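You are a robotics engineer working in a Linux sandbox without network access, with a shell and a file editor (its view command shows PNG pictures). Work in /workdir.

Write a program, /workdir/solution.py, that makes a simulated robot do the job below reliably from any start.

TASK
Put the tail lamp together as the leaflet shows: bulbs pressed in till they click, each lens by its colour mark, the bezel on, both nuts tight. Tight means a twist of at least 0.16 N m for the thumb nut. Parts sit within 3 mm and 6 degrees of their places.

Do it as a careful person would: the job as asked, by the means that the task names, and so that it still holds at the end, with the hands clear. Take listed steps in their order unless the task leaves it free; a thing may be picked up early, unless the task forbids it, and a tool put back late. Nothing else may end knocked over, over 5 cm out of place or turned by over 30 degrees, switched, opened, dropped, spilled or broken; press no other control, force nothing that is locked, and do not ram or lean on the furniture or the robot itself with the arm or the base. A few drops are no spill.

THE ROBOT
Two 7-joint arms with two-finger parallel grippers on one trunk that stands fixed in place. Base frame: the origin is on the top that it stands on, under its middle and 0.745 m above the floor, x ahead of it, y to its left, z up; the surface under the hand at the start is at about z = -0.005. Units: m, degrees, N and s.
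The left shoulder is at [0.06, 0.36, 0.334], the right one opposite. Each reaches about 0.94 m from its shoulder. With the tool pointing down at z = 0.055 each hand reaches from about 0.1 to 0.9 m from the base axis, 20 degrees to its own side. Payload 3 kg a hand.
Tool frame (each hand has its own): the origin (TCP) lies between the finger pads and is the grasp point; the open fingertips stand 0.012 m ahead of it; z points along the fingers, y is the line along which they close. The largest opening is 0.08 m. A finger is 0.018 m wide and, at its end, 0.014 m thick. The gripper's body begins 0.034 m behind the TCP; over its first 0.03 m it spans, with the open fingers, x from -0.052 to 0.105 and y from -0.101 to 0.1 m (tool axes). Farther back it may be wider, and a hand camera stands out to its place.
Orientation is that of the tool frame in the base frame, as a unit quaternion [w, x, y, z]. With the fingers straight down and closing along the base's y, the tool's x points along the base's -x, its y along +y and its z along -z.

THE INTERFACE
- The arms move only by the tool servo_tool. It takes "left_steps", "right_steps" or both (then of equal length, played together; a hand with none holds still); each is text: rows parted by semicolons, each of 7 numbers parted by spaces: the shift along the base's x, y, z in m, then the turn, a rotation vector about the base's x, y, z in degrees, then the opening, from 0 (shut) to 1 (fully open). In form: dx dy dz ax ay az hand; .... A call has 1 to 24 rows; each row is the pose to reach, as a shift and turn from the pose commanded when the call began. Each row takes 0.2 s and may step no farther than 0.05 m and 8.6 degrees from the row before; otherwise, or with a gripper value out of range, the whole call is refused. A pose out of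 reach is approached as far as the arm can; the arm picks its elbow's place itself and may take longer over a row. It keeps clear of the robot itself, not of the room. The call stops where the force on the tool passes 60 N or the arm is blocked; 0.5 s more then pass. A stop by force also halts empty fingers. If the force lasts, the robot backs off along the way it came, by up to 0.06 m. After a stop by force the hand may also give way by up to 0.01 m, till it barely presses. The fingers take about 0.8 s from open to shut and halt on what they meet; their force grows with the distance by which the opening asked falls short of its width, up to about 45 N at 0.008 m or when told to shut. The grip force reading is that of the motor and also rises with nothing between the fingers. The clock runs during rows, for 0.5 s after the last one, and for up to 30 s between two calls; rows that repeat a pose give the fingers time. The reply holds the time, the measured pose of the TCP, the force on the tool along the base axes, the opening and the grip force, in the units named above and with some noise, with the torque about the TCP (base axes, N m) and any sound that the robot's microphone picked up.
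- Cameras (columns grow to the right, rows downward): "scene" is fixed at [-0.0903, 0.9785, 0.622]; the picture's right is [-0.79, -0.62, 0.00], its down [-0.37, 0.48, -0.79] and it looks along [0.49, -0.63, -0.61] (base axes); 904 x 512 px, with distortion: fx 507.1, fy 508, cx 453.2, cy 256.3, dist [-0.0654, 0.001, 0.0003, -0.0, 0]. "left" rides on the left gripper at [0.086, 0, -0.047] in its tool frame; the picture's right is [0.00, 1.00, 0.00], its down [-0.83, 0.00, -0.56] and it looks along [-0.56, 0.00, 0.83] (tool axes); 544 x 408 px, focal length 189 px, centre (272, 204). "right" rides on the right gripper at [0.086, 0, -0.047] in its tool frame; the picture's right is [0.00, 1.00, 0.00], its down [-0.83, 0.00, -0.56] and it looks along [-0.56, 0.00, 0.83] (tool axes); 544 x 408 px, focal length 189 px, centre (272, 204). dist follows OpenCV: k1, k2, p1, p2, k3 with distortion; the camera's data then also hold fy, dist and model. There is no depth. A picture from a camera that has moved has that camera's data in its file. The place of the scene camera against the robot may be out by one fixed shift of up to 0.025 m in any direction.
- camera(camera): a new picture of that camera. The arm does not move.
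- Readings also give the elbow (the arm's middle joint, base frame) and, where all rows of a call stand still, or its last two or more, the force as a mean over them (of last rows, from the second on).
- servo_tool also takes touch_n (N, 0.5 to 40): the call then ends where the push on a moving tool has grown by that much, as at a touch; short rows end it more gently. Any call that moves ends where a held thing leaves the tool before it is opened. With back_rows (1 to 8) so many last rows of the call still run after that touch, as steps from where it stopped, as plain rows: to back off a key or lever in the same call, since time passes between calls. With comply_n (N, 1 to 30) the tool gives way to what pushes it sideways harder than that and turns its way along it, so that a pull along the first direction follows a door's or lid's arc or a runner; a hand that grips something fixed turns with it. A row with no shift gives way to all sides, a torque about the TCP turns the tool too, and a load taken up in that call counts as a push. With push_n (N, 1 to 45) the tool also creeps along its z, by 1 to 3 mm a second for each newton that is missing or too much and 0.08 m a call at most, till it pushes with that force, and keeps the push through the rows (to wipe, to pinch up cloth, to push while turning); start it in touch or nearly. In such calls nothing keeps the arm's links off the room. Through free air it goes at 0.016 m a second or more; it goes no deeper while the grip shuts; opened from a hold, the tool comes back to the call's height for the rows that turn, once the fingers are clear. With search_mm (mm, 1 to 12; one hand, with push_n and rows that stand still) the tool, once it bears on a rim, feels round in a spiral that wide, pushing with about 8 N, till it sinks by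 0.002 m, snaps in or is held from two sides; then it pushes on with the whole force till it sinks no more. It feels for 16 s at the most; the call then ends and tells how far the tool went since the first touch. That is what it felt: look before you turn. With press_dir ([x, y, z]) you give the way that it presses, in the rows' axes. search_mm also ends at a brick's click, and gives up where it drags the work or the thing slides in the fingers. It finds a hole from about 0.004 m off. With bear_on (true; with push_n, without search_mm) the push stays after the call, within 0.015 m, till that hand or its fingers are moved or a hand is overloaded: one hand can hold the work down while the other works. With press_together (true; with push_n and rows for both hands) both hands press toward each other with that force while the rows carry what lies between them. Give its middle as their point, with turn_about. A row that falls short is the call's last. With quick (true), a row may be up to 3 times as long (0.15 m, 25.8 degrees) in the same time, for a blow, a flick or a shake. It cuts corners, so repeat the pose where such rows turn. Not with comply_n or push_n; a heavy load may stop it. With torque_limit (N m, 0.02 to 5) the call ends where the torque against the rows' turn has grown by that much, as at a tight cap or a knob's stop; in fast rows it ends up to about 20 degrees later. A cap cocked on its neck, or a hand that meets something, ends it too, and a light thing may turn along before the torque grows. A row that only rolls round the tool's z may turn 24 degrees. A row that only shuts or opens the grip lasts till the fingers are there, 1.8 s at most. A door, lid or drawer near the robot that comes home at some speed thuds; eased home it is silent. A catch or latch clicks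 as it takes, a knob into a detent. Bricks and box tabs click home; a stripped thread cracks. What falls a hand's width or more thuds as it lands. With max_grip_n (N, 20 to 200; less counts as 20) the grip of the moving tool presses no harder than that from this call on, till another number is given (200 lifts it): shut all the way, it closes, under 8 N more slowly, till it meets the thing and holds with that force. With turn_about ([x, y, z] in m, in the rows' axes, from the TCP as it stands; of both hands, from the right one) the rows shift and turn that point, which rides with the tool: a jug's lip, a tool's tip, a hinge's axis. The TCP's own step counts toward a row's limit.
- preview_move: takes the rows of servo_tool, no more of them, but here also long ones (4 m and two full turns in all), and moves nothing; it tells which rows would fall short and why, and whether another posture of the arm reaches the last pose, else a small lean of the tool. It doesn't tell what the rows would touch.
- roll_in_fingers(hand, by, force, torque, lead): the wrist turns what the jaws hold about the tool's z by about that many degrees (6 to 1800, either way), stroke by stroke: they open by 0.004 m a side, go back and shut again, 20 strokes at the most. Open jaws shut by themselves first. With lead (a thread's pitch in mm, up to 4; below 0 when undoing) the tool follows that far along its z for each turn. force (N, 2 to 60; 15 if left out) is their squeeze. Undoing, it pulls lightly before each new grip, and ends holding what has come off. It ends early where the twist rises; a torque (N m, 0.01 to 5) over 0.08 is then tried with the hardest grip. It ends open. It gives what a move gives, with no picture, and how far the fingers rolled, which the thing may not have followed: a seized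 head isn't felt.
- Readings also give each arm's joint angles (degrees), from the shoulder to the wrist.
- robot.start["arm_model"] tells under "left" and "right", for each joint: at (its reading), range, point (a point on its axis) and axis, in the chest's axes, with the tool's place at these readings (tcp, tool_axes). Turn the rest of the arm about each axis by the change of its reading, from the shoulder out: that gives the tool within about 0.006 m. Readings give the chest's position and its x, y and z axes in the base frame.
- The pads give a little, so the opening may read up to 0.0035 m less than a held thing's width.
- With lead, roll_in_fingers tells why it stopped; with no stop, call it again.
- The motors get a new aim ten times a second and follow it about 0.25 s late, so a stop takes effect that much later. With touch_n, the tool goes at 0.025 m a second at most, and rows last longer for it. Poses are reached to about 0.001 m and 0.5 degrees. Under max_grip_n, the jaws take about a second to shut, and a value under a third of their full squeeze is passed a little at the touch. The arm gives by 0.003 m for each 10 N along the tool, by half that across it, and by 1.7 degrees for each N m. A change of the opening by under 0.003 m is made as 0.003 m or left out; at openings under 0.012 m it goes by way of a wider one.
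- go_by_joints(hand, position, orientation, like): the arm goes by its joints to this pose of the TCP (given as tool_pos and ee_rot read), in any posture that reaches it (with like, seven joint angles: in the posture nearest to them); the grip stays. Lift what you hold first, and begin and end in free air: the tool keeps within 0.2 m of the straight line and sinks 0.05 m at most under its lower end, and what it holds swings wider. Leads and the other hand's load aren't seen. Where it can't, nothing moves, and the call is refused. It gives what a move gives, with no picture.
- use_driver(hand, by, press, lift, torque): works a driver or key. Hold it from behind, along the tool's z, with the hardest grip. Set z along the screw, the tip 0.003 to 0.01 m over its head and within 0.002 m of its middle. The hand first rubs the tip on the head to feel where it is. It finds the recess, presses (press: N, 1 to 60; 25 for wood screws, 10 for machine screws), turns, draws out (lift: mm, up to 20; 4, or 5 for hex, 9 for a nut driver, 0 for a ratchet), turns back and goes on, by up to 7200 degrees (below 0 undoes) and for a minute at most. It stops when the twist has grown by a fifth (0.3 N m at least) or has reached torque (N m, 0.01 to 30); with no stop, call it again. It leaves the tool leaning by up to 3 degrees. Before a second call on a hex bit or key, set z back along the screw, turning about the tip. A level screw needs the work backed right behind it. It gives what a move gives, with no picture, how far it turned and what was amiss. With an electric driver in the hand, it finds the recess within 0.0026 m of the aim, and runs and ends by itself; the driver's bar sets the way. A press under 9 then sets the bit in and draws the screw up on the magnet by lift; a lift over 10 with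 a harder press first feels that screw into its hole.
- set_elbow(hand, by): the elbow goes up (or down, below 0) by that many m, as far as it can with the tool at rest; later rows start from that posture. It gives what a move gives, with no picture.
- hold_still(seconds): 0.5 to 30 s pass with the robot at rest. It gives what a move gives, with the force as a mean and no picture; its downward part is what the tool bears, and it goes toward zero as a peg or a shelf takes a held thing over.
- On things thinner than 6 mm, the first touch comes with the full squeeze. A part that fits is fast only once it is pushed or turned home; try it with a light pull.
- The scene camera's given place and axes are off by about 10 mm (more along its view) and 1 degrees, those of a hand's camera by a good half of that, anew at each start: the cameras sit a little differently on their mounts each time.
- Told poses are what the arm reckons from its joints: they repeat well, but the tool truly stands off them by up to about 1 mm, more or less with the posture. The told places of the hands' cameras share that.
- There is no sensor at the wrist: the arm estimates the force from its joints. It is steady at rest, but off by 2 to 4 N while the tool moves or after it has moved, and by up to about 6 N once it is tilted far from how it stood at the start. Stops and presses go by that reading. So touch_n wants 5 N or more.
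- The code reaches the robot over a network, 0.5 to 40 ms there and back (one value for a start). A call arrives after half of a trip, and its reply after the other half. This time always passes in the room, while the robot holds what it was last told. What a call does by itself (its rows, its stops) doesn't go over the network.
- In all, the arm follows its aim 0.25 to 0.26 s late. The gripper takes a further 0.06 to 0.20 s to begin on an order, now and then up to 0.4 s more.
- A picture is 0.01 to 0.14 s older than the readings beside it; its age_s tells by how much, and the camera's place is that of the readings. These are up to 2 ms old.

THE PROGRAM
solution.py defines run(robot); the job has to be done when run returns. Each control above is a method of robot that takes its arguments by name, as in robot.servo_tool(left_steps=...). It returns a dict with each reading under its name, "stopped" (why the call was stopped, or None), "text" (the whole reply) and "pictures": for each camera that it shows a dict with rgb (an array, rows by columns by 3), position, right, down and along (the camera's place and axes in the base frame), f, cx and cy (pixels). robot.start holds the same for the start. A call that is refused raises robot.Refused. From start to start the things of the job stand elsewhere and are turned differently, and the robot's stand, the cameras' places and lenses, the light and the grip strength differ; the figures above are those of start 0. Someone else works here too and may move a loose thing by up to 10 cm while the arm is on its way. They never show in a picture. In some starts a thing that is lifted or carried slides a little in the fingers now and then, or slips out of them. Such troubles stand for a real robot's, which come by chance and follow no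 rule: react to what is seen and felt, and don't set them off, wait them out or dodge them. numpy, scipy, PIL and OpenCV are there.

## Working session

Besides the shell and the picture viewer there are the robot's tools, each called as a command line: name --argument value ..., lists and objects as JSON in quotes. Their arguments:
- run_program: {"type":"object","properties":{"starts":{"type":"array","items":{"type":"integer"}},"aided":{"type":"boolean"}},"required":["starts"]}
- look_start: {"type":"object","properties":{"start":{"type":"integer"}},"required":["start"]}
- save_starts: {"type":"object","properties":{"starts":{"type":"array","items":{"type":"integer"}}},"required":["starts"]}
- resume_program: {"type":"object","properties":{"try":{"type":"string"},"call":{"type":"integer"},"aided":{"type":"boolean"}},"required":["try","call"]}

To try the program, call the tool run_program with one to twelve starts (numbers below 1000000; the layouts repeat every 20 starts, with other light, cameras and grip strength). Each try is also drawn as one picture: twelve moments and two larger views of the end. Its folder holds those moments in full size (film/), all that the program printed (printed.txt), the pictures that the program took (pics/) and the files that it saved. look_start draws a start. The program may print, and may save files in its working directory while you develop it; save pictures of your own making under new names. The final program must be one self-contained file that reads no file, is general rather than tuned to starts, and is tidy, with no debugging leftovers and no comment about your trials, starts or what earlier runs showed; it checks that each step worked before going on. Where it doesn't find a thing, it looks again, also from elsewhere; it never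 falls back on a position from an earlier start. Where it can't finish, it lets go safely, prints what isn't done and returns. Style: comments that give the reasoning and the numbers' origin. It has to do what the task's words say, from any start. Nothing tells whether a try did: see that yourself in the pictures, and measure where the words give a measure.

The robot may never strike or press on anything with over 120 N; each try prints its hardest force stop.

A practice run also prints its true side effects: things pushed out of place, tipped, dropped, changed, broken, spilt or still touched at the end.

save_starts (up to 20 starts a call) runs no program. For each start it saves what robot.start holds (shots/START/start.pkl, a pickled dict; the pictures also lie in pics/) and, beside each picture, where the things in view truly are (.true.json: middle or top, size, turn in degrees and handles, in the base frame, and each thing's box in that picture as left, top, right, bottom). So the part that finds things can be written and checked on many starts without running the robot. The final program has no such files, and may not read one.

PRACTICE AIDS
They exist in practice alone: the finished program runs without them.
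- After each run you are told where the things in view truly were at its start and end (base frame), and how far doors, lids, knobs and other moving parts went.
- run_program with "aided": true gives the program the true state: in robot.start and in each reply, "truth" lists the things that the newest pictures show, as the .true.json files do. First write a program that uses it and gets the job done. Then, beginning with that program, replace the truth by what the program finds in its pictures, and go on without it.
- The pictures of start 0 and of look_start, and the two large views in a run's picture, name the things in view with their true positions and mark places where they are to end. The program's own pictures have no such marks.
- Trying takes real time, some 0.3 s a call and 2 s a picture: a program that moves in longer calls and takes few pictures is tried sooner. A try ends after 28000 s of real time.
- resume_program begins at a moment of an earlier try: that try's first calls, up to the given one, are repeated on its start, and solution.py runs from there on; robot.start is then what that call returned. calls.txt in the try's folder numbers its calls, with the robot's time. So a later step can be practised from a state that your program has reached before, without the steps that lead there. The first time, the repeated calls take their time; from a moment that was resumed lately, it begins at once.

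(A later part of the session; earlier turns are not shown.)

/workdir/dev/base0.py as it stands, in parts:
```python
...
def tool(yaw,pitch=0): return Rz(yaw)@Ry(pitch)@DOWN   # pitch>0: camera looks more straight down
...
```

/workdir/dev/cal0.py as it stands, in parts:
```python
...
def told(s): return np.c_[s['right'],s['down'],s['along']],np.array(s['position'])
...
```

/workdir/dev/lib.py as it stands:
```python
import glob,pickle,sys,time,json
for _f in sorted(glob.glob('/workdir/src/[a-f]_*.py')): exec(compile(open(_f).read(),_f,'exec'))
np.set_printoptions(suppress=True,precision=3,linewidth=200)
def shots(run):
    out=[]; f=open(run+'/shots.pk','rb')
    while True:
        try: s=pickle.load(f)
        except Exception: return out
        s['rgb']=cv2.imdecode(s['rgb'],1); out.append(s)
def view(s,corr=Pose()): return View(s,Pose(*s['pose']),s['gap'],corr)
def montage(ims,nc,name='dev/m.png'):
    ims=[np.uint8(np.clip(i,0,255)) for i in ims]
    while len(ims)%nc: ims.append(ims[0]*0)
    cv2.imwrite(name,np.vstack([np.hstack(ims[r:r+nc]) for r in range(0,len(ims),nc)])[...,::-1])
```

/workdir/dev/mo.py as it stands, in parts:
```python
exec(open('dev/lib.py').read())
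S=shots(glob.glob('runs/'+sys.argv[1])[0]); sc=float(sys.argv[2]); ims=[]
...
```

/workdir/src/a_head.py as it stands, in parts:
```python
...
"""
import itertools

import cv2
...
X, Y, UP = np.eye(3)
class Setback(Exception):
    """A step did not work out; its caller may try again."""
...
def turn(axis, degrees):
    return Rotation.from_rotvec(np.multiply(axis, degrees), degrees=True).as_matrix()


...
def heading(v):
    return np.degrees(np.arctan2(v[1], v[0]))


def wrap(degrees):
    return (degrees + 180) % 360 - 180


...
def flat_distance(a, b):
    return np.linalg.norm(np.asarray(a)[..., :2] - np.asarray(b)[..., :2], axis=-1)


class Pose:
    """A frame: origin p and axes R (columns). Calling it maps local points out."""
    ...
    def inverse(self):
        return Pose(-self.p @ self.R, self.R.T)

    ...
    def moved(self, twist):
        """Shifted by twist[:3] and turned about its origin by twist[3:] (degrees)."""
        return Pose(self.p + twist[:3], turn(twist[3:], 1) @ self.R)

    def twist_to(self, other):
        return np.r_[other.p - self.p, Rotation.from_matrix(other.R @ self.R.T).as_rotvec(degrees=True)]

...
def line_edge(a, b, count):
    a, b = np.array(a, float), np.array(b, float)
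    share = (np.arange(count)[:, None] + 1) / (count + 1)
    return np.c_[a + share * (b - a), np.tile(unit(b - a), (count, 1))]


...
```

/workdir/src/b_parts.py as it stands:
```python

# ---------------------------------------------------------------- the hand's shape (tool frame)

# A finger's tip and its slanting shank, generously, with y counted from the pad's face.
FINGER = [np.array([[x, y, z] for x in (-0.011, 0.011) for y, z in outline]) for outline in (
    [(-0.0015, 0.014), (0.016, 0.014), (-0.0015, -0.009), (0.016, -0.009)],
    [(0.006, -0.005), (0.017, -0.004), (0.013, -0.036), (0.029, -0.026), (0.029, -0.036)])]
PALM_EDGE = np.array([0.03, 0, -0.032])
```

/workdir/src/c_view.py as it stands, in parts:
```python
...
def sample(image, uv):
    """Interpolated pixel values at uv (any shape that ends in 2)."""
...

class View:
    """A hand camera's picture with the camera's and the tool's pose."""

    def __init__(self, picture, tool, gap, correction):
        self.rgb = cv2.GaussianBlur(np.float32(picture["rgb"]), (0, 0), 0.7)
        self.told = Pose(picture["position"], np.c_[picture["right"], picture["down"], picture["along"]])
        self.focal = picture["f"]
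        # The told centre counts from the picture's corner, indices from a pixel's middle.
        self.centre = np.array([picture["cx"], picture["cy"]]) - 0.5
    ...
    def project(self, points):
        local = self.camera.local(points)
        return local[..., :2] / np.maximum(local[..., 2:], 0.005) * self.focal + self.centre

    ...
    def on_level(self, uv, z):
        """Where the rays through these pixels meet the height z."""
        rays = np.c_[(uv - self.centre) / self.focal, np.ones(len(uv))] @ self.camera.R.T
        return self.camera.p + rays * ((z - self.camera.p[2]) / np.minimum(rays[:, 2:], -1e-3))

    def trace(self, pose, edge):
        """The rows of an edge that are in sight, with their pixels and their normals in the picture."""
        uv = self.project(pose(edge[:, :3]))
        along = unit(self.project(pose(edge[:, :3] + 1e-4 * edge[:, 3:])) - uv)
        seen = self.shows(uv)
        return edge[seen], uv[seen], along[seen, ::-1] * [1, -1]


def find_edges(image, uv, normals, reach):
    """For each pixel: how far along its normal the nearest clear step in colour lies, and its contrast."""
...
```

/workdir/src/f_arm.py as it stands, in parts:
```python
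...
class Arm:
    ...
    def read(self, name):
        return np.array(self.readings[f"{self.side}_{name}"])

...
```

run_program --starts '[100,101,102,103,104,105,106,107,108,109]' --aided true

```text
start 100: the program ran to its end; ended at 87 s after 65 calls; force stops 0; side effects: none; picture: runs/014_start100/film.png
truly, at the start (base frame, m): lamp body middle [0.313, 0.262, 0.014], turned -58.0 degrees; orange lens middle [0.332, 0.55, 0.023], turned -86.0 degrees; red lens middle [0.32, 0.72, 0.023], turned -86.0 degrees; white lens middle [0.336, 0.635, 0.023], turned -86.0 degrees; chrome bezel middle [0.392, -0.019, 0.01], turned 3.0 degrees; pearl bulb middle [0.2, 0.724, 0.01], turned -59.0 degrees; pearl bulb middle [0.281, 0.657, 0.01], turned -15.0 degrees; pearl bulb middle [0.172, 0.62, 0.01], turned 32.0 degrees; thumb nut middle [0.238, 0.53, 0.008], turned -86.0 degrees; thumb nut middle [0.377, -0.095, 0.008], turned -87.0 degrees; tail lamp leaflet middle [0.557, 0.289, 0.128], turned -89.0 degrees; black parts tray middle [0.394, -0.049, 0.002], turned -87.0 degrees; black parts tray middle [0.286, 0.632, 0.002], turned -86.0 degrees
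truly, at the end (base frame, m): lamp body middle [0.313, 0.262, 0.014], turned -58.0 degrees; orange lens middle [0.332, 0.55, 0.023], turned -86.0 degrees; red lens middle [0.32, 0.72, 0.023], turned -86.0 degrees; white lens middle [0.336, 0.635, 0.023], turned -86.0 degrees; chrome bezel middle [0.392, -0.019, 0.01], turned 3.0 degrees; pearl bulb middle [0.281, 0.657, 0.01], turned -15.0 degrees; thumb nut middle [0.238, 0.53, 0.008], turned -86.0 degrees; thumb nut middle [0.377, -0.095, 0.008], turned -87.0 degrees; black parts tray middle [0.394, -0.049, 0.002], turned -87.0 degrees; shallow basket middle [0.321, -0.268, 0.02], turned 4.0 degrees; red t-shirt middle [0.32, -0.281, 0.024], its own corners (two of the hem, then the upper outer ends) [[0.343, -0.29, 0.001], [0.313, -0.278, 0.052], [0.22, -0.287, 0.0], [0.416, -0.271, 0.0]], the middle of its top edge [0.223, -0.202, 0.003], 23% lying open; tail lamp leaflet middle [0.573, 0.274, 0.128], turned -89.0 degrees
calls 65 shots 16 cpu 1

start 101: the program ran to its end; ended at 76 s after 65 calls; force stops 0; side effects: none; picture: runs/014_start101/film.png
truly, at the start (base frame, m): lamp body middle [0.275, 0.348, 0.01], turned 146.0 degrees; orange lens middle [0.341, 0.556, 0.019], turned -83.0 degrees; red lens middle [0.322, 0.725, 0.019], turned -83.0 degrees; white lens middle [0.341, 0.642, 0.019], turned -83.0 degrees; chrome bezel middle [0.375, -0.016, 0.006], turned 8.0 degrees; pearl bulb middle [0.251, 0.719, 0.007], turned -129.0 degrees; pearl bulb middle [0.198, 0.668, 0.007], turned 43.0 degrees; pearl bulb middle [0.18, 0.606, 0.007], turned 54.0 degrees; thumb nut middle [0.248, 0.532, 0.004], turned -83.0 degrees; thumb nut middle [0.365, -0.093, 0.004],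 turned -82.0 degrees; tail lamp leaflet middle [0.575, 0.305, 0.124], turned -81.0 degrees; black parts tray middle [0.379, -0.046, -0.002], turned -82.0 degrees; black parts tray middle [0.291, 0.636, -0.002], turned -83.0 degrees
truly, at the end (base frame, m): lamp body middle [0.275, 0.348, 0.01], turned 146.0 degrees; orange lens middle [0.341, 0.556, 0.019], turned -83.0 degrees; red lens middle [0.322, 0.725, 0.019], turned -83.0 degrees; white lens middle [0.341, 0.642, 0.019], turned -83.0 degrees; chrome bezel middle [0.375, -0.016, 0.006], turned 8.0 degrees; pearl bulb middle [0.251, 0.719, 0.007], turned -129.0 degrees; pearl bulb middle [0.198, 0.668, 0.007], turned 43.0 degrees; pearl bulb middle [0.18, 0.606, 0.007], turned 54.0 degrees; thumb nut middle [0.248, 0.532, 0.004], turned -83.0 degrees; thumb nut middle [0.365, -0.093, 0.004], turned -82.0 degrees; black parts tray middle [0.379, -0.046, -0.002], turned -82.0 degrees; shallow basket middle [0.364, -0.262, 0.016], turned 7.0 degrees; red t-shirt middle [0.364, -0.275, 0.02], its own corners (two of the hem, then the upper outer ends) [[0.387, -0.283, -0.003], [0.356, -0.272, 0.048], [0.264, -0.285, -0.004], [0.459, -0.261, -0.004]], the middle of its top edge [0.263, -0.2, -0.001], 23% lying open; tail lamp leaflet middle [0.575, 0.305, 0.124], turned -81.0 degrees
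calls 65 shots 16 cpu 1

start 102: the program ran to its end; ended at 81 s after 65 calls; force stops 0; side effects: none; picture: runs/014_start102/film.png
truly, at the start (base frame, m): lamp body middle [0.316, 0.247, 0.015], turned 159.0 degrees; orange lens middle [0.334, 0.466, 0.023], turned -84.0 degrees; red lens middle [0.315, 0.635, 0.023], turned -84.0 degrees; white lens middle [0.334, 0.552, 0.023], turned -84.0 degrees; chrome bezel middle [0.329, -0.051, 0.011], turned 4.0 degrees; pearl bulb middle [0.244, 0.649, 0.011], turned -92.0 degrees; pearl bulb middle [0.28, 0.548, 0.011], turned -23.0 degrees; pearl bulb middle [0.216, 0.517, 0.011], turned -157.0 degrees; thumb nut middle [0.241, 0.443, 0.009], turned -84.0 degrees; thumb nut middle [0.315, -0.127, 0.009], turned -86.0 degrees; tail lamp leaflet middle [0.571, 0.201, 0.128], turned -84.0 degrees; black parts tray middle [0.285, 0.546, 0.003], turned -84.0 degrees; black parts tray middle [0.332, -0.081, 0.003], turned -86.0 degrees
truly, at the end (base frame, m): lamp body middle [0.316, 0.247, 0.015], turned 159.0 degrees; orange lens middle [0.271, 0.494, 0.023], turned -84.0 degrees; red lens middle [0.315, 0.635, 0.023], turned -84.0 degrees; white lens middle [0.334, 0.552, 0.023], turned -84.0 degrees; chrome bezel middle [0.329, -0.051, 0.011], turned 4.0 degrees; pearl bulb middle [0.244, 0.649, 0.011], turned -92.0 degrees; pearl bulb middle [0.28, 0.548, 0.011], turned -23.0 degrees; pearl bulb middle [0.216, 0.517, 0.011], turned -157.0 degrees; thumb nut middle [0.241, 0.443, 0.009], turned -84.0 degrees; thumb nut middle [0.315, -0.127, 0.009], turned -86.0 degrees; black parts tray middle [0.332, -0.081, 0.003], turned -86.0 degrees; shallow basket middle [0.369,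 -0.317, 0.021], turned 7.0 degrees; red t-shirt middle [0.369, -0.33, 0.024], its own corners (two of the hem, then the upper outer ends) [[0.392, -0.338, 0.001], [0.361, -0.327, 0.052], [0.269, -0.34, 0.001], [0.464, -0.316, 0.001]], the middle of its top edge [0.268, -0.255, 0.003], 23% lying open; tail lamp leaflet middle [0.592, 0.186, 0.128], turned -86.0 degrees
calls 65 shots 16 cpu 1

start 103: the program ran to its end; ended at 68 s after 63 calls; force stops 0; side effects: none; picture: runs/014_start103/film.png
truly, at the start (base frame, m): lamp body middle [0.35, 0.276, 0.017], turned -81.0 degrees; orange lens middle [0.34, 0.477, 0.026], turned -83.0 degrees; red lens middle [0.319, 0.646, 0.026], turned -83.0 degrees; white lens middle [0.34, 0.563, 0.026], turned -83.0 degrees; chrome bezel middle [0.437, -0.078, 0.013], turned 4.0 degrees; pearl bulb middle [0.168, 0.634, 0.014], turned -37.0 degrees; pearl bulb middle [0.177, 0.571, 0.014], turned -118.0 degrees; pearl bulb middle [0.215, 0.495, 0.014], turned 132.0 degrees; thumb nut middle [0.267, 0.453, 0.011], turned -163.0 degrees; thumb nut middle [0.422, -0.154, 0.011], turned -86.0 degrees; tail lamp leaflet middle [0.582, 0.24, 0.131], turned -83.0 degrees; black parts tray middle [0.439, -0.108, 0.005], turned -86.0 degrees
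truly, at the end (base frame, m): lamp body middle [0.35, 0.276, 0.017], turned -81.0 degrees; orange lens middle [0.34, 0.477, 0.026], turned -83.0 degrees; red lens middle [0.319, 0.646, 0.026], turned -83.0 degrees; white lens middle [0.385, 0.622, 0.026], turned -82.0 degrees; chrome bezel middle [0.437, -0.078, 0.013], turned 4.0 degrees; pearl bulb middle [0.167, 0.632, 0.014], turned -78.0 degrees; pearl bulb middle [0.175, 0.572, 0.014], turned -160.0 degrees; pearl bulb middle [0.22, 0.5, 0.014], turned 66.0 degrees; thumb nut middle [0.267, 0.453, 0.011], turned -163.0 degrees; thumb nut middle [0.422, -0.154, 0.011], turned -86.0 degrees; black parts tray middle [0.439, -0.108, 0.005], turned -86.0 degrees; shallow basket middle [0.373, -0.34, 0.023], turned 7.0 degrees; red t-shirt middle [0.373, -0.354, 0.027], its own corners (two of the hem, then the upper outer ends) [[0.396, -0.362, 0.004], [0.366, -0.351, 0.055], [0.274, -0.365, 0.003], [0.468, -0.339, 0.003]], the middle of its top edge [0.272, -0.28, 0.006], 23% lying open; tail lamp leaflet middle [0.582, 0.24, 0.131], turned -83.0 degrees
calls 63 shots 16 cpu 1

start 104: the program ran to its end; ended at 85 s after 65 calls; force stops 0; side effects: none; picture: runs/014_start104/film.png
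truly, at the start (base frame, m): lamp body middle [0.323, 0.175, 0.012], turned 51.0 degrees; orange lens middle [0.385, 0.409, 0.02], turned -88.0 degrees; red lens middle [0.38, 0.579, 0.02], turned -88.0 degrees; white lens middle [0.392, 0.494, 0.02], turned -88.0 degrees; chrome bezel middle [0.336, -0.155, 0.008], turned 1.0 degrees; pearl bulb middle [0.264, 0.57, 0.008], turned 87.0 degrees; pearl bulb middle [0.3, 0.54, 0.008], turned 146.0 degrees; pearl bulb middle [0.232, 0.51, 0.008], turned 134.0 degrees; thumb nut middle [0.245, 0.389, 0.006], turned 25.0 degrees; tail lamp leaflet middle [0.603, 0.068, 0.125], turned -90.0 degrees; black parts tray middle [0.342, 0.493, 0.0], turned -88.0 degrees; black parts tray middle [0.336, -0.185, 0.0], turned -89.0 degrees
truly, at the end (base frame, m): lamp body middle [0.323, 0.175, 0.012], turned 51.0 degrees; orange lens middle [0.385, 0.409, 0.02], turned -88.0 degrees; red lens middle [0.38, 0.579, 0.02], turned -88.0 degrees; white lens middle [0.392, 0.494, 0.02], turned -88.0 degrees; chrome bezel middle [0.336, -0.155, 0.008], turned 1.0 degrees; pearl bulb middle [0.264, 0.57, 0.008], turned 87.0 degrees; pearl bulb middle [0.3, 0.54, 0.008], turned 146.0 degrees; pearl bulb middle [0.232, 0.51, 0.008], turned 134.0 degrees; thumb nut middle [0.245, 0.389, 0.006], turned 25.0 degrees; thumb nut middle [0.318, -0.23, 0.006], turned -89.0 degrees; black parts tray middle [0.336, -0.185, 0.0], turned -89.0 degrees; shallow basket middle [0.339, -0.408, 0.018], turned 2.0 degrees; red t-shirt middle [0.338, -0.421, 0.022], its own corners (two of the hem, then the upper outer ends) [[0.36, -0.431, -0.002], [0.331, -0.418, 0.049], [0.238, -0.423, -0.002], [0.434, -0.415, -0.002]], the middle of its top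 edge [0.244, -0.338, 0.0], 23% lying open; tail lamp leaflet middle [0.603, 0.068, 0.125], turned -90.0 degrees
calls 65 shots 16 cpu 1

start 105: the program ran to its end; ended at 66 s after 63 calls; force stops 0; side effects: none; picture: runs/014_start105/film.png
truly, at the start (base frame, m): lamp body middle [0.328, 0.159, 0.014], turned -135.0 degrees; orange lens middle [0.461, 0.455, 0.023], turned -96.0 degrees; red lens middle [0.477, 0.624, 0.023], turned -96.0 degrees; white lens middle [0.479, 0.538, 0.023], turned -96.0 degrees; chrome bezel middle [0.343, -0.086, 0.01], turned -2.0 degrees; pearl bulb middle [0.399, 0.661, 0.01], turned 160.0 degrees; pearl bulb middle [0.366, 0.555, 0.01], turned -10.0 degrees; pearl bulb middle [0.371, 0.514, 0.02], turned -96.0 degrees; thumb nut middle [0.365, 0.451, 0.008], turned -96.0 degrees; thumb nut middle [0.321, -0.16, 0.008], turned -92.0 degrees; tail lamp leaflet middle [0.637, 0.154, 0.128], turned -94.0 degrees; black parts tray middle [0.429, 0.543, 0.002], turned -96.0 degrees; black parts tray middle [0.342, -0.116, 0.002], turned -92.0 degrees
truly, at the end (base frame, m): lamp body middle [0.328, 0.159, 0.014], turned -135.0 degrees; orange lens middle [0.461, 0.455, 0.023], turned -96.0 degrees; red lens middle [0.477, 0.624, 0.023], turned -96.0 degrees; white lens middle [0.531, 0.556, 0.023], turned -94.0 degrees; chrome bezel middle [0.343, -0.086, 0.01], turned -2.0 degrees; pearl bulb middle [0.399, 0.661, 0.01], turned 160.0 degrees; pearl bulb middle [0.366, 0.553, 0.01], turned -52.0 degrees; pearl bulb middle [0.371, 0.514, 0.02], turned -96.0 degrees; thumb nut middle [0.365, 0.451, 0.008], turned -96.0 degrees; thumb nut middle [0.321, -0.16, 0.008], turned -92.0 degrees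; black parts tray middle [0.342, -0.116, 0.002], turned -92.0 degrees; shallow basket middle [0.313, -0.35, 0.02], turned -6.0 degrees; red t-shirt middle [0.31, -0.363, 0.024], its own corners (two of the hem, then the upper outer ends) [[0.331, -0.376, 0.001], [0.303, -0.359, 0.052], [0.211, -0.352, 0.0], [0.406, -0.369, 0.0]], the middle of its top edge [0.227, -0.268, 0.003], 23% lying open; tail lamp leaflet middle [0.637, 0.154, 0.128], turned -94.0 degrees
calls 63 shots 16 cpu 1

start 106: the program ran to its end; ended at 79 s after 65 calls; force stops 0; side effects: none; picture: runs/014_start106/film.png
truly, at the start (base frame, m): lamp body middle [0.303, 0.14, 0.014], turned 46.0 degrees; orange lens middle [0.363, 0.35, 0.022], turned -94.0 degrees; red lens middle [0.376, 0.52, 0.022], turned -94.0 degrees; white lens middle [0.38, 0.434, 0.022], turned -94.0 degrees; chrome bezel middle [0.334, -0.17, 0.01], turned -18.0 degrees; pearl bulb middle [0.222, 0.514, 0.01], turned -132.0 degrees; pearl bulb middle [0.305, 0.488, 0.01], turned 115.0 degrees; pearl bulb middle [0.233, 0.456, 0.01], turned 52.0 degrees; thumb nut middle [0.268, 0.344, 0.008], turned -94.0 degrees; thumb nut middle [0.292, -0.235, 0.008], turned -108.0 degrees; tail lamp leaflet middle [0.61, 0.1, 0.127], turned -88.0 degrees; black parts tray middle [0.33, 0.438, 0.002], turned -94.0 degrees; black parts tray middle [0.325, -0.198, 0.002], turned -108.0 degrees
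truly, at the end (base frame, m): lamp body middle [0.303, 0.14, 0.014], turned 46.0 degrees; orange lens middle [0.363, 0.35, 0.022], turned -94.0 degrees; red lens middle [0.376, 0.52, 0.022], turned -94.0 degrees; white lens middle [0.38, 0.434, 0.022], turned -94.0 degrees; chrome bezel middle [0.334, -0.17, 0.01], turned -18.0 degrees; pearl bulb middle [0.22, 0.516, 0.01], turned -174.0 degrees; pearl bulb middle [0.305, 0.488, 0.01], turned 115.0 degrees; pearl bulb middle [0.228, 0.46, 0.01], turned 117.0 degrees; thumb nut middle [0.317, 0.385, 0.008], turned -94.0 degrees; thumb nut middle [0.292, -0.235, 0.008], turned -108.0 degrees; black parts tray middle [0.325, -0.198, 0.002], turned -108.0 degrees; shallow basket middle [0.342, -0.455, 0.02], turned 2.0 degrees; red t-shirt middle [0.341, -0.469, 0.023], its own corners (two of the hem, then the upper outer ends) [[0.363, -0.479, 0.0], [0.333, -0.465, 0.051], [0.24, -0.47, 0.0], [0.436, -0.463, 0.0]], the middle of its top edge [0.247, -0.385, 0.002], 23% lying open; tail lamp leaflet middle [0.61, 0.1, 0.127], turned -88.0 degrees
calls 65 shots 16 cpu 1

start 107: the program ran to its end; ended at 75 s after 63 calls; force stops 0; side effects: none; picture: runs/014_start107/film.png
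truly, at the start (base frame, m): lamp body middle [0.311, 0.12, 0.015], turned 166.0 degrees; orange lens middle [0.45, 0.356, 0.023], turned -96.0 degrees; red lens middle [0.467, 0.525, 0.023], turned -96.0 degrees; white lens middle [0.468, 0.44, 0.023], turned -96.0 degrees; chrome bezel middle [0.308, -0.194, 0.011], turned -4.0 degrees; pearl bulb middle [0.35, 0.53, 0.011], turned -103.0 degrees; pearl bulb middle [0.402, 0.488, 0.011], turned -113.0 degrees; pearl bulb middle [0.298, 0.406, 0.011], turned -61.0 degrees; thumb nut middle [0.354, 0.353, 0.009], turned -96.0 degrees; thumb nut middle [0.283, -0.267, 0.009], turned -94.0 degrees; black parts tray middle [0.418, 0.445, 0.003], turned -96.0 degrees; tail lamp leaflet middle [0.616, 0.037, 0.128], turned -101.0 degrees
truly, at the end (base frame, m): lamp body middle [0.311, 0.12, 0.015], turned 166.0 degrees; orange lens middle [0.45, 0.356, 0.023], turned -96.0 degrees; red lens middle [0.467, 0.525, 0.023], turned -96.0 degrees; white lens middle [0.468, 0.44, 0.023], turned -96.0 degrees; chrome bezel middle [0.308, -0.194, 0.011], turned -4.0 degrees; pearl bulb middle [0.35, 0.53, 0.011], turned -103.0 degrees; pearl bulb middle [0.402, 0.488, 0.011], turned -113.0 degrees; pearl bulb middle [0.298, 0.406, 0.011], turned -61.0 degrees; thumb nut middle [0.354, 0.353, 0.009], turned -96.0 degrees; thumb nut middle [0.283, -0.267, 0.009], turned -94.0 degrees; black parts tray middle [0.306, -0.223, 0.003], turned -94.0 degrees; shallow basket middle [0.299, -0.448, 0.021], turned -6.0 degrees; red t-shirt middle [0.296, -0.461, 0.024], its own corners (two of the hem, then the upper outer ends) [[0.317, -0.474, 0.001], [0.289, -0.457, 0.052], [0.196, -0.45, 0.001], [0.392, -0.467, 0.001]], the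 middle of its top edge [0.214, -0.366, 0.003], 23% lying open; tail lamp leaflet middle [0.616, 0.037, 0.128], turned -101.0 degrees
calls 63 shots 16 cpu 1

start 108: the program ran to its end; ended at 74 s after 63 calls; force stops 0; side effects: none; picture: runs/014_start108/film.png
truly, at the start (base frame, m): lamp body middle [0.29, 0.356, 0.01], turned 153.0 degrees; orange lens middle [0.355, 0.546, 0.018], turned -87.0 degrees; red lens middle [0.345, 0.715, 0.018], turned -87.0 degrees; white lens middle [0.36, 0.631, 0.018], turned -87.0 degrees; chrome bezel middle [0.339, -0.023, 0.006], turned 6.0 degrees; pearl bulb middle [0.212, 0.704, 0.006], turned 136.0 degrees; pearl bulb middle [0.297, 0.661, 0.006], turned 90.0 degrees; pearl bulb middle [0.215, 0.606, 0.006], turned 142.0 degrees; thumb nut middle [0.261, 0.527, 0.004], turned -87.0 degrees; thumb nut middle [0.328, -0.1, 0.004], turned -84.0 degrees; black parts tray middle [0.31, 0.628, -0.002], turned -87.0 degrees; tail lamp leaflet middle [0.579, 0.293, 0.123], turned -87.0 degrees; black parts tray middle [0.343, -0.053, -0.002], turned -84.0 degrees
truly, at the end (base frame, m): lamp body middle [0.29, 0.356, 0.01], turned 153.0 degrees; orange lens middle [0.355, 0.546, 0.018], turned -87.0 degrees; red lens middle [0.345, 0.715, 0.018], turned -87.0 degrees; white lens middle [0.36, 0.631, 0.018], turned -87.0 degrees; chrome bezel middle [0.339, -0.023, 0.006], turned 6.0 degrees; pearl bulb middle [0.212, 0.704, 0.006], turned 136.0 degrees; pearl bulb middle [0.297, 0.661, 0.006], turned 90.0 degrees; pearl bulb middle [0.215, 0.606, 0.006], turned 142.0 degrees; thumb nut middle [0.261, 0.527, 0.004], turned -87.0 degrees; thumb nut middle [0.328, -0.1, 0.004],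 turned -84.0 degrees; black parts tray middle [0.343, -0.053, -0.002], turned -84.0 degrees; shallow basket middle [0.331, -0.272, 0.016], turned 3.0 degrees; red t-shirt middle [0.33, -0.285, 0.019], its own corners (two of the hem, then the upper outer ends) [[0.353, -0.295, -0.004], [0.323, -0.282, 0.047], [0.23, -0.29, -0.004], [0.426, -0.277, -0.004]], the middle of its top edge [0.234, -0.204, -0.002], 23% lying open; tail lamp leaflet middle [0.579, 0.293, 0.123], turned -87.0 degrees
calls 63 shots 16 cpu 1

start 109: the program ran to its end; ended at 85 s after 65 calls; force stops 0; side effects: none; picture: runs/014_start109/film.png
truly, at the start (base frame, m): lamp body middle [0.312, 0.223, 0.015], turned 44.0 degrees; orange lens middle [0.314, 0.548, 0.024], turned -82.0 degrees; red lens middle [0.291, 0.716, 0.024], turned -82.0 degrees; white lens middle [0.312, 0.633, 0.024], turned -82.0 degrees; chrome bezel middle [0.323, -0.033, 0.011], turned 11.0 degrees; pearl bulb middle [0.207, 0.688, 0.012], turned 7.0 degrees; pearl bulb middle [0.204, 0.649, 0.021], turned -82.0 degrees; pearl bulb middle [0.245, 0.599, 0.012], turned 115.0 degrees; thumb nut middle [0.242, 0.457, 0.005], turned -6.0 degrees; thumb nut middle [0.318, -0.11, 0.009], turned -79.0 degrees; tail lamp leaflet middle [0.577, 0.242, 0.129], turned -80.0 degrees; black parts tray middle [0.263, 0.626, 0.003], turned -82.0 degrees; black parts tray middle [0.329, -0.062, 0.003], turned -79.0 degrees
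truly, at the end (base frame, m): lamp body middle [0.312, 0.223, 0.015], turned 44.0 degrees; orange lens middle [0.314, 0.548, 0.024], turned -82.0 degrees; red lens middle [0.291, 0.716, 0.024], turned -82.0 degrees; white lens middle [0.312, 0.633, 0.024], turned -82.0 degrees; chrome bezel middle [0.323, -0.033, 0.011], turned 11.0 degrees; pearl bulb middle [0.207, 0.688, 0.012], turned 7.0 degrees; pearl bulb middle [0.204, 0.649, 0.021], turned -82.0 degrees; pearl bulb middle [0.245, 0.599, 0.012], turned 115.0 degrees; thumb nut middle [0.242, 0.457, 0.005], turned -6.0 degrees; thumb nut middle [0.318, -0.11, 0.009], turned -79.0 degrees; black parts tray middle [0.329, -0.062, 0.003], turned -79.0 degrees; shallow basket middle [0.365, -0.284, 0.021], turned 7.0 degrees; red t-shirt middle [0.366, -0.297, 0.025], its own corners (two of the hem, then the upper outer ends) [[0.388, -0.305, 0.002], [0.358, -0.295, 0.053], [0.266, -0.309, 0.001], [0.46, -0.282, 0.001]], the middle of its top edge [0.263, -0.224, 0.004], 23% lying open; tail lamp leaflet middle [0.598, 0.234, 0.129], turned -84.0 degrees
calls 65 shots 16 cpu 1
```

```bash
cd /workdir; cat > dev/moved.py <<'E'
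exec(open('dev/lib.py').read())
for run in sorted(glob.glob('runs/'+sys.argv[1])):
    seen={}; out=[]
    for i,s in enumerate(shots(run)):
        for t in s['truth']:
            L=seen.setdefault(t['name'],[]); d=min([np.linalg.norm(np.subtract(t['centre'],c)) for c in L] or [9])
            if .003<d<.12 and len(L)>={'pearl bulb':3}.get(t['name'],1): out.append(f"{i}{s['tag']} {t['name'].split()[-1]} {d*1e3:.0f}")
            if d>.003: L.append(t['centre'])
    print(run,'; '.join(out))
E
python dev/moved.py '014*'; grep -h -e SETBACK -e REFUSED -e 'out of reach' runs/014*/log.txt | cut -c1-330; grep -v shot runs/014_start100/log.txt | sed -n 8,22p | cut -c1-220
```

```text
runs/014_start100 8#35 leaflet 22
runs/014_start101 
runs/014_start102 8#35 lens 69; 8#35 leaflet 26
runs/014_start103 13#54 lens 74; 13#54 bulb 7
runs/014_start104 
runs/014_start105 12#51 lens 55
runs/014_start106 9#38 bulb 6; 9#38 nut 64
runs/014_start107 
runs/014_start108 
runs/014_start109 8#35 leaflet 22
#16 t20.5 go_by l positi=[0.332 -0.152 0.24] like=[62.0 10.0 0.0 148.0 0.0 35.0 0.0] -> [0.332 -0.1521 0.2399] F[-0.6 -1.6 -0.2] Tz-0.01 g0.0799/0.1 q[65 26 -3 93 1 86 -1]  
#19 t24.4 go_by l positi=[0.285 0.092 0.24] like=[50.0 10.0 0.0 148.0 0.0 35.0 80.0] -> [0.2852 0.0923 0.24] F[-0.2 -1.6 0.6] Tz0.06 g0.0799/0.1 q[47 -28 3 161 2 46 79]  
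== lamp body [  0.271 -21.174 103.937]
#22 t26.4 servo l left_s=1x[-0.0096 0.0115 0 0 0 -0 1] -> [0.2754 0.1041 0.2396] F[0.4 -1.1 -0.3] Tz-0.09 g0.0799/0.1 q[47 -31 3 164 2 47 78]  
#23 t30.9 go_by l positi=[0.321 0.259 0.125] like=[-8.826 10.0 35.0 148.0 160.0 -25.0 -56.063] -> [0.321 0.2594 0.1252] F[0.0 -0.6 1.1] Tz0.07 g0.0799/0.1 q[-26 10 52 147 162 -28 -56]  
#24 t31.6 servo l left_s=1x[-0.0081 0.0031 -0.0146 0 0 -0 1] -> [0.313 0.2618 0.1098] F[0.7 -0.5 0.7] Tz0.13 g0.0799/0.0 q[-22 12 50 149 159 -25 -51]  
#27 t33.6 servo l left_s=2x[0 0 -0.0464 0 0 0 1] -> [0.3135 0.262 0.0638] F[-0.4 -0.9 1.1] Tz-0.04 g0.0799/0.0 q[-7 18 37 150 144 -18 -34]  
== thumb nut [  0.246  43.683 -72.981]
#30 t35.8 servo l left_s=3x[0 0 0.0464 0 0 0 1] -> [0.3126 0.2622 0.1104] F[-1.1 -0.7 0.6] Tz-0.05 g0.0799/0.1 q[-24 12 52 149 158 -25 -50]  
#31 t36.6 servo l left_s=1x[0.0081 -0.0031 0.0146 0 0 0 1] -> [0.321 0.2594 0.1246] F[0.0 -1.1 -1.2] Tz-0.09 g0.0799/0.0 q[-27 11 54 147 161 -28 -54]  
#32 t44.9 go_by l positi=[0.262 0.553 0.125] like=[-13.683 10.0 -35.0 148.0 -160.0 -25.0 87.019] -> [0.2623 0.5538 0.125] F[0.1 -2.2 0.9] Tz-0.06 g0.0799/0.1 q[-1 10 -48 147 -164 -27 88]  
#33 t45.8 servo l left_s=2x[-0.0245 -0.0234 -0.0173 0 0 -0 1] -> [0.2387 0.5301 0.1078] F[0.2 -0.8 0.9] Tz0.1 g0.0799/0.1 q[6 9 -56 153 -160 -22 83]  
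#36 t47.8 servo l left_s=2x[0 0 -0.0498 0 -0 0 1] -> [0.2381 0.5304 0.0583] F[-1.8 -2.0 1.6] Tz0.07 g0.0799/0.0 q[-17 16 -38 155 -140 -16 58]  
== pearl bulb [  0.283  66.695 -41.009]
#39 t50.0 servo l left_s=3x[0 0 0.0498 0 0 0 1] -> [0.2377 0.5305 0.1082] F[-0.8 -0.9 -0.3] Tz-0.07 g0.0799/0.0 q[8 10 -59 153 -158 -23 80]  
```

```bash
cd /workdir; cat > src/d_calib.py <<'E'


# ---------------------------------------------------------------- calibration

GRID = 0.05  # the cutting mat's squares


def grid_pixels(view):
    """Pixels on the middle of the mat's pale lines, and the heading of the line at each."""
    mat = cv2.erode(is_mat(cv2.blur(view.rgb, (5, 5))) & view.clear, np.ones((9, 9)))
    grey = np.log(view.rgb.mean(2) + 10)
    du, dv, duu, duv, dvv = (ndimage.gaussian_filter(grey, 1.5, order)
                             for order in ((0, 1), (1, 0), (0, 2), (1, 1), (2, 0)))
    bend = np.maximum(np.hypot((duu - dvv) / 2, duv) - (duu + dvv) / 2, 1e-9)
    angle = np.arctan2(2 * duv, duu - dvv) / 2
    to_crest = (dv * np.cos(angle) - du * np.sin(angle)) / bend
    found = np.nonzero(mat & (bend > 0.003) & (abs(to_crest) < 0.5))
    along = np.c_[np.cos(angle[found]), np.sin(angle[found])]
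    uv = np.transpose(found[::-1]) + along[:, ::-1] * [-1, 1] * to_crest[found][:, None]
    places = view.on_level(uv, 0)
    near = flat_distance(places, view.camera.p) < 0.35
    return uv[near], heading((view.on_level(uv + along, 0) - places)[near].T)


def calibrate(views):
    """From views with the hand open: how the camera truly sits on its mount, and the table's height.

    The finger pads fix its place against the tool; the mat's grid fixes its tilt and the height.
    """
    mounts = [view.tool.inverse() * view.told for view in views]
    mount = mounts[0].moved(np.mean([mounts[0].twist_to(other) for other in mounts], 0))
    # In the mean picture the fingers stay sharp while the room behind them fades.
    hand = copy.copy(views[0])
    hand.rgb, hand.camera, hand.clear = np.mean([view.rgb for view in views], 0), mount, np.ones_like(hand.clear)
    _, _, normals = hand.trace(Pose(), PAD_EDGES)
    shifts = np.mgrid[-16:17, -16:17, -20:21:2].reshape(3, -1).T / 1000
    uv = hand.project(PAD_EDGES[:, :3] - (shifts @ mount.R.T)[:, None])
    grey = np.log(hand.rgb.mean(2) + 10)
    steps = sample(grey, uv + 1.5 * normals) - sample(grey, uv - 1.5 * normals)
    best = np.argmax(np.sqrt(abs(steps.reshape(len(uv), -1, 8).mean(2))).sum(1))
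    pad_pixels = uv[best] + normals * find_edges(hand.rgb, uv[best], normals, 3)[0][:, None]

    lines = [grid_pixels(view) for view in views]
    grid_yaw = np.angle(sum(np.exp(4j * np.radians(headings)).sum() for _, headings in lines), deg=True) / 4
    families = [(view, uv[abs(wrap(2 * (headings - grid_yaw - quarter))) < 20], quarter)
                for view, (uv, headings) in zip(views, lines) for quarter in (0, 90)]

    def misfit(values):  # in pixels
        correction, table, yaw = Pose().moved(values[:6]), values[6], values[7]
        hand.camera = mount * correction
        errors = [2 * ((hand.project(PAD_EDGES[:, :3]) - pad_pixels) * normals).sum(1)]
        for view, pixels, quarter in families:
            view.camera = view.told * correction
            phases = np.exp(2j * np.pi / GRID * view.on_level(pixels, table) @ turn(UP, yaw + quarter) @ Y)
            errors.append(np.angle(phases * phases.sum().conj()) * GRID / (2 * np.pi) * view.focal / view.told.p[2])
        return np.concatenate(errors)

    values = np.r_[shifts[best], 0, 0, 0, -0.005, grid_yaw]
    for tolerance in (2, 0.3):
        values = least_squares(misfit, values, loss="cauchy", f_scale=tolerance, x_scale="jac", max_nfev=25).x
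    if np.median(abs(misfit(values))) > 0.8:
        raise Setback("the camera could not be calibrated")
    return Pose().moved(values[:6]), values[6]
E
python - <<'E'
import re
p='/workdir/src/a_head.py'; s=open(p).read(); s=s.replace("import itertools\n","import copy\nimport itertools\n"); open(p,'w').write(s)
p='/workdir/src/b_parts.py'; s=open(p).read()
s+='''# The edges that the camera sees of the open hand's dark pads, eight points on each.
PAD_EDGES = np.vstack([line_edge(*np.multiply(ends, [1, side, 1]) / 1000, 8) for side in (-1, 1) for ends in (
    [(9.44, 41, 8.93), (9.44, 48.84, 8.93)], [(9.44, 48.84, 5), (9.44, 48.84, -4)],
    [(8.4, 48.84, -5.03), (-8.4, 48.84, -5.03)], [(-9.44, 48.84, -5.03), (-9.44, 41, -5.03)],
    [(-9.44, 40.44, -4), (-9.44, 40.44, 1)])])
'''
open(p,'w').write(s)
p='/workdir/src/c_view.py'; s=open(p).read()
s=s.replace('''class View:''','''def is_mat(rgb):
    red, green, blue = np.moveaxis(rgb, -1, 0)
    return (green > 1.12 * red + 2) & (2 * green > 1.12 * (red + blue) + 4)


class View:''')
open(p,'w').write(s)
E
cat > dev/docal.py <<'E'
exec(open('dev/lib.py').read())
H={'lamp body':19,'white lens':28,'red lens':28,'chrome bezel':15,'black parts tray':7}
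for run in sorted(glob.glob('runs/'+sys.argv[1])):
    S=shots(run); t0=time.time(); V=[view(s) for s in S[:6]]
    try: c,z=calibrate(V)
    except Setback as e: print(run,e); continue
    t0=time.time()-t0; pickle.dump((c.p,c.R,z),open(run+'/cal.pk','wb'))
    c2,z2=calibrate([view(s) for s in S[6::2]])
    zt=np.mean([t['centre'][2]*1e3-H[t['name']] for s in S[:6] for t in s['truth'] or [] if t['name'] in H])
    print(run[5:],'t',(c.p*1e3).round(1),'r',Pose().twist_to(c)[3:].round(2),'z %.2f true %.1f'%(z*1e3,zt),'| close',(c.twist_to(c2)*[1e3,1e3,1e3,1,1,1]).round(2),'%.2f'%((z2-z)*1e3),sum(len(grid_pixels(v)[0]) for v in V),'%.1fs'%t0)
E
python dev/docal.py '014*'
```

```text
014_start100 t [-5.1  3.  -0.8] r [ 0.37 -0.22  0.15] z -4.66 true -5.0 | close [-0.12  0.21 -0.34  0.12  0.12  0.05] 0.10 5756 0.6s
014_start101 t [-1.9  0.7  0.1] r [ 0.13 -0.38  0.05] z -9.33 true -9.0 | close [-0.13 -0.   -0.18  0.03  0.07 -0.01] 0.59 8307 0.4s
014_start102 t [-0.8 -0.3  2.9] r [ 0.3   0.19 -0.03] z -4.00 true -4.4 | close [ 0.21 -0.22 -0.03 -0.08 -0.12 -0.03] 0.02 11115 0.7sTraceback (most recent call last):
  File "/workdir/dev/docal.py", line 8, in <module>
    c2,z2=calibrate([view(s) for s in S[6::2]])
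          ~~~~~~~~~^^^^^^^^^^^^^^^^^^^^^^^^^^^^
  File "/workdir/src/d_calib.py", line 62, in calibrate
    raise Setback("the camera could not be calibrated")
Setback: the camera could not be calibrated
```

```bash
cd /workdir; python - <<'E'
p='dev/docal.py'; s=open(p).read()
s=s.replace("    c2,z2=calibrate([view(s) for s in S[6::2]])\n","    try: c2,z2=calibrate([view(s) for s in S[6::2]])\n    except Setback: c2,z2=Pose(),0\n")
open(p,'w').write(s)
E
python dev/docal.py '014*'; cat > dev/z.py <<'E'
exec(open('dev/lib.py').read())
ims=[]
for run in sorted(glob.glob('runs/014*')):
    S=shots(run); ims+=[S[1]['rgb'][:300],S[3]['rgb'][:300]]
montage([cv2.resize(i,None,fx=.9,fy=.9,interpolation=cv2.INTER_AREA) for i in ims],4)
E
python dev/z.py
```

```text
014_start100 t [-5.1  3.  -0.8] r [ 0.37 -0.22  0.15] z -4.66 true -5.0 | close [-0.12  0.21 -0.34  0.12  0.12  0.05] 0.10 5756 0.5s
014_start101 t [-1.9  0.7  0.1] r [ 0.13 -0.38  0.05] z -9.33 true -9.0 | close [-0.13 -0.   -0.18  0.03  0.07 -0.01] 0.59 8307 0.4s
014_start102 t [-0.8 -0.3  2.9] r [ 0.3   0.19 -0.03] z -4.00 true -4.4 | close [ 0.21 -0.22 -0.03 -0.08 -0.12 -0.03] 0.02 11115 0.7s
014_start103 t [9.2 5.9 2. ] r [ 0.29 -0.14 -0.28] z -1.27 true -2.0 | close [-9.21 -5.95 -2.05 -0.29  0.14  0.28] 1.27 1519 0.3s
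014_start104 t [ -0.6   3.4 -12.9] r [ 0.07  0.   -0.21] z -7.23 true -7.4 | close [-0.16 -0.17 -0.1  -0.03  0.06  0.05] 0.33 17084 1.4s
014_start105 t [-2.  -1.8  8. ] r [-0.44 -0.37 -0.2 ] z -5.21 true -5.0 | close [ 0.09  0.12 -0.12 -0.01  0.03 -0.01] 0.21 20177 1.5s
014_start106 t [-5.5  0.6 -3.3] r [ 0.17  0.22 -0.17] z -5.47 true -5.4 | close [-0.85  0.3  -0.14  0.    0.29 -0.34] 0.23 16682 1.2s
014_start107 t [-2.   2.1 -6.1] r [-0.55  0.32 -0.29] z -4.69 true -4.4 | close [ 0.06 -0.32 -0.37  0.03 -0.05  0.16] 0.48 12796 1.6s
014_start108 t [3.3 3.9 3.3] r [ 0.18 -0.47  0.63] z -8.90 true -9.4 | close [ 0.16 -0.04 -0.04  0.02 -0.03 -0.07] -0.14 16254 1.2s
014_start109 t [-5.7  1.4 -2.1] r [ 0.   -0.47  0.24] z -3.75 true -4.0 | close [-0.28  0.02  0.04 -0.03  0.16 -0.16] 0.13 18549 1.1s
```

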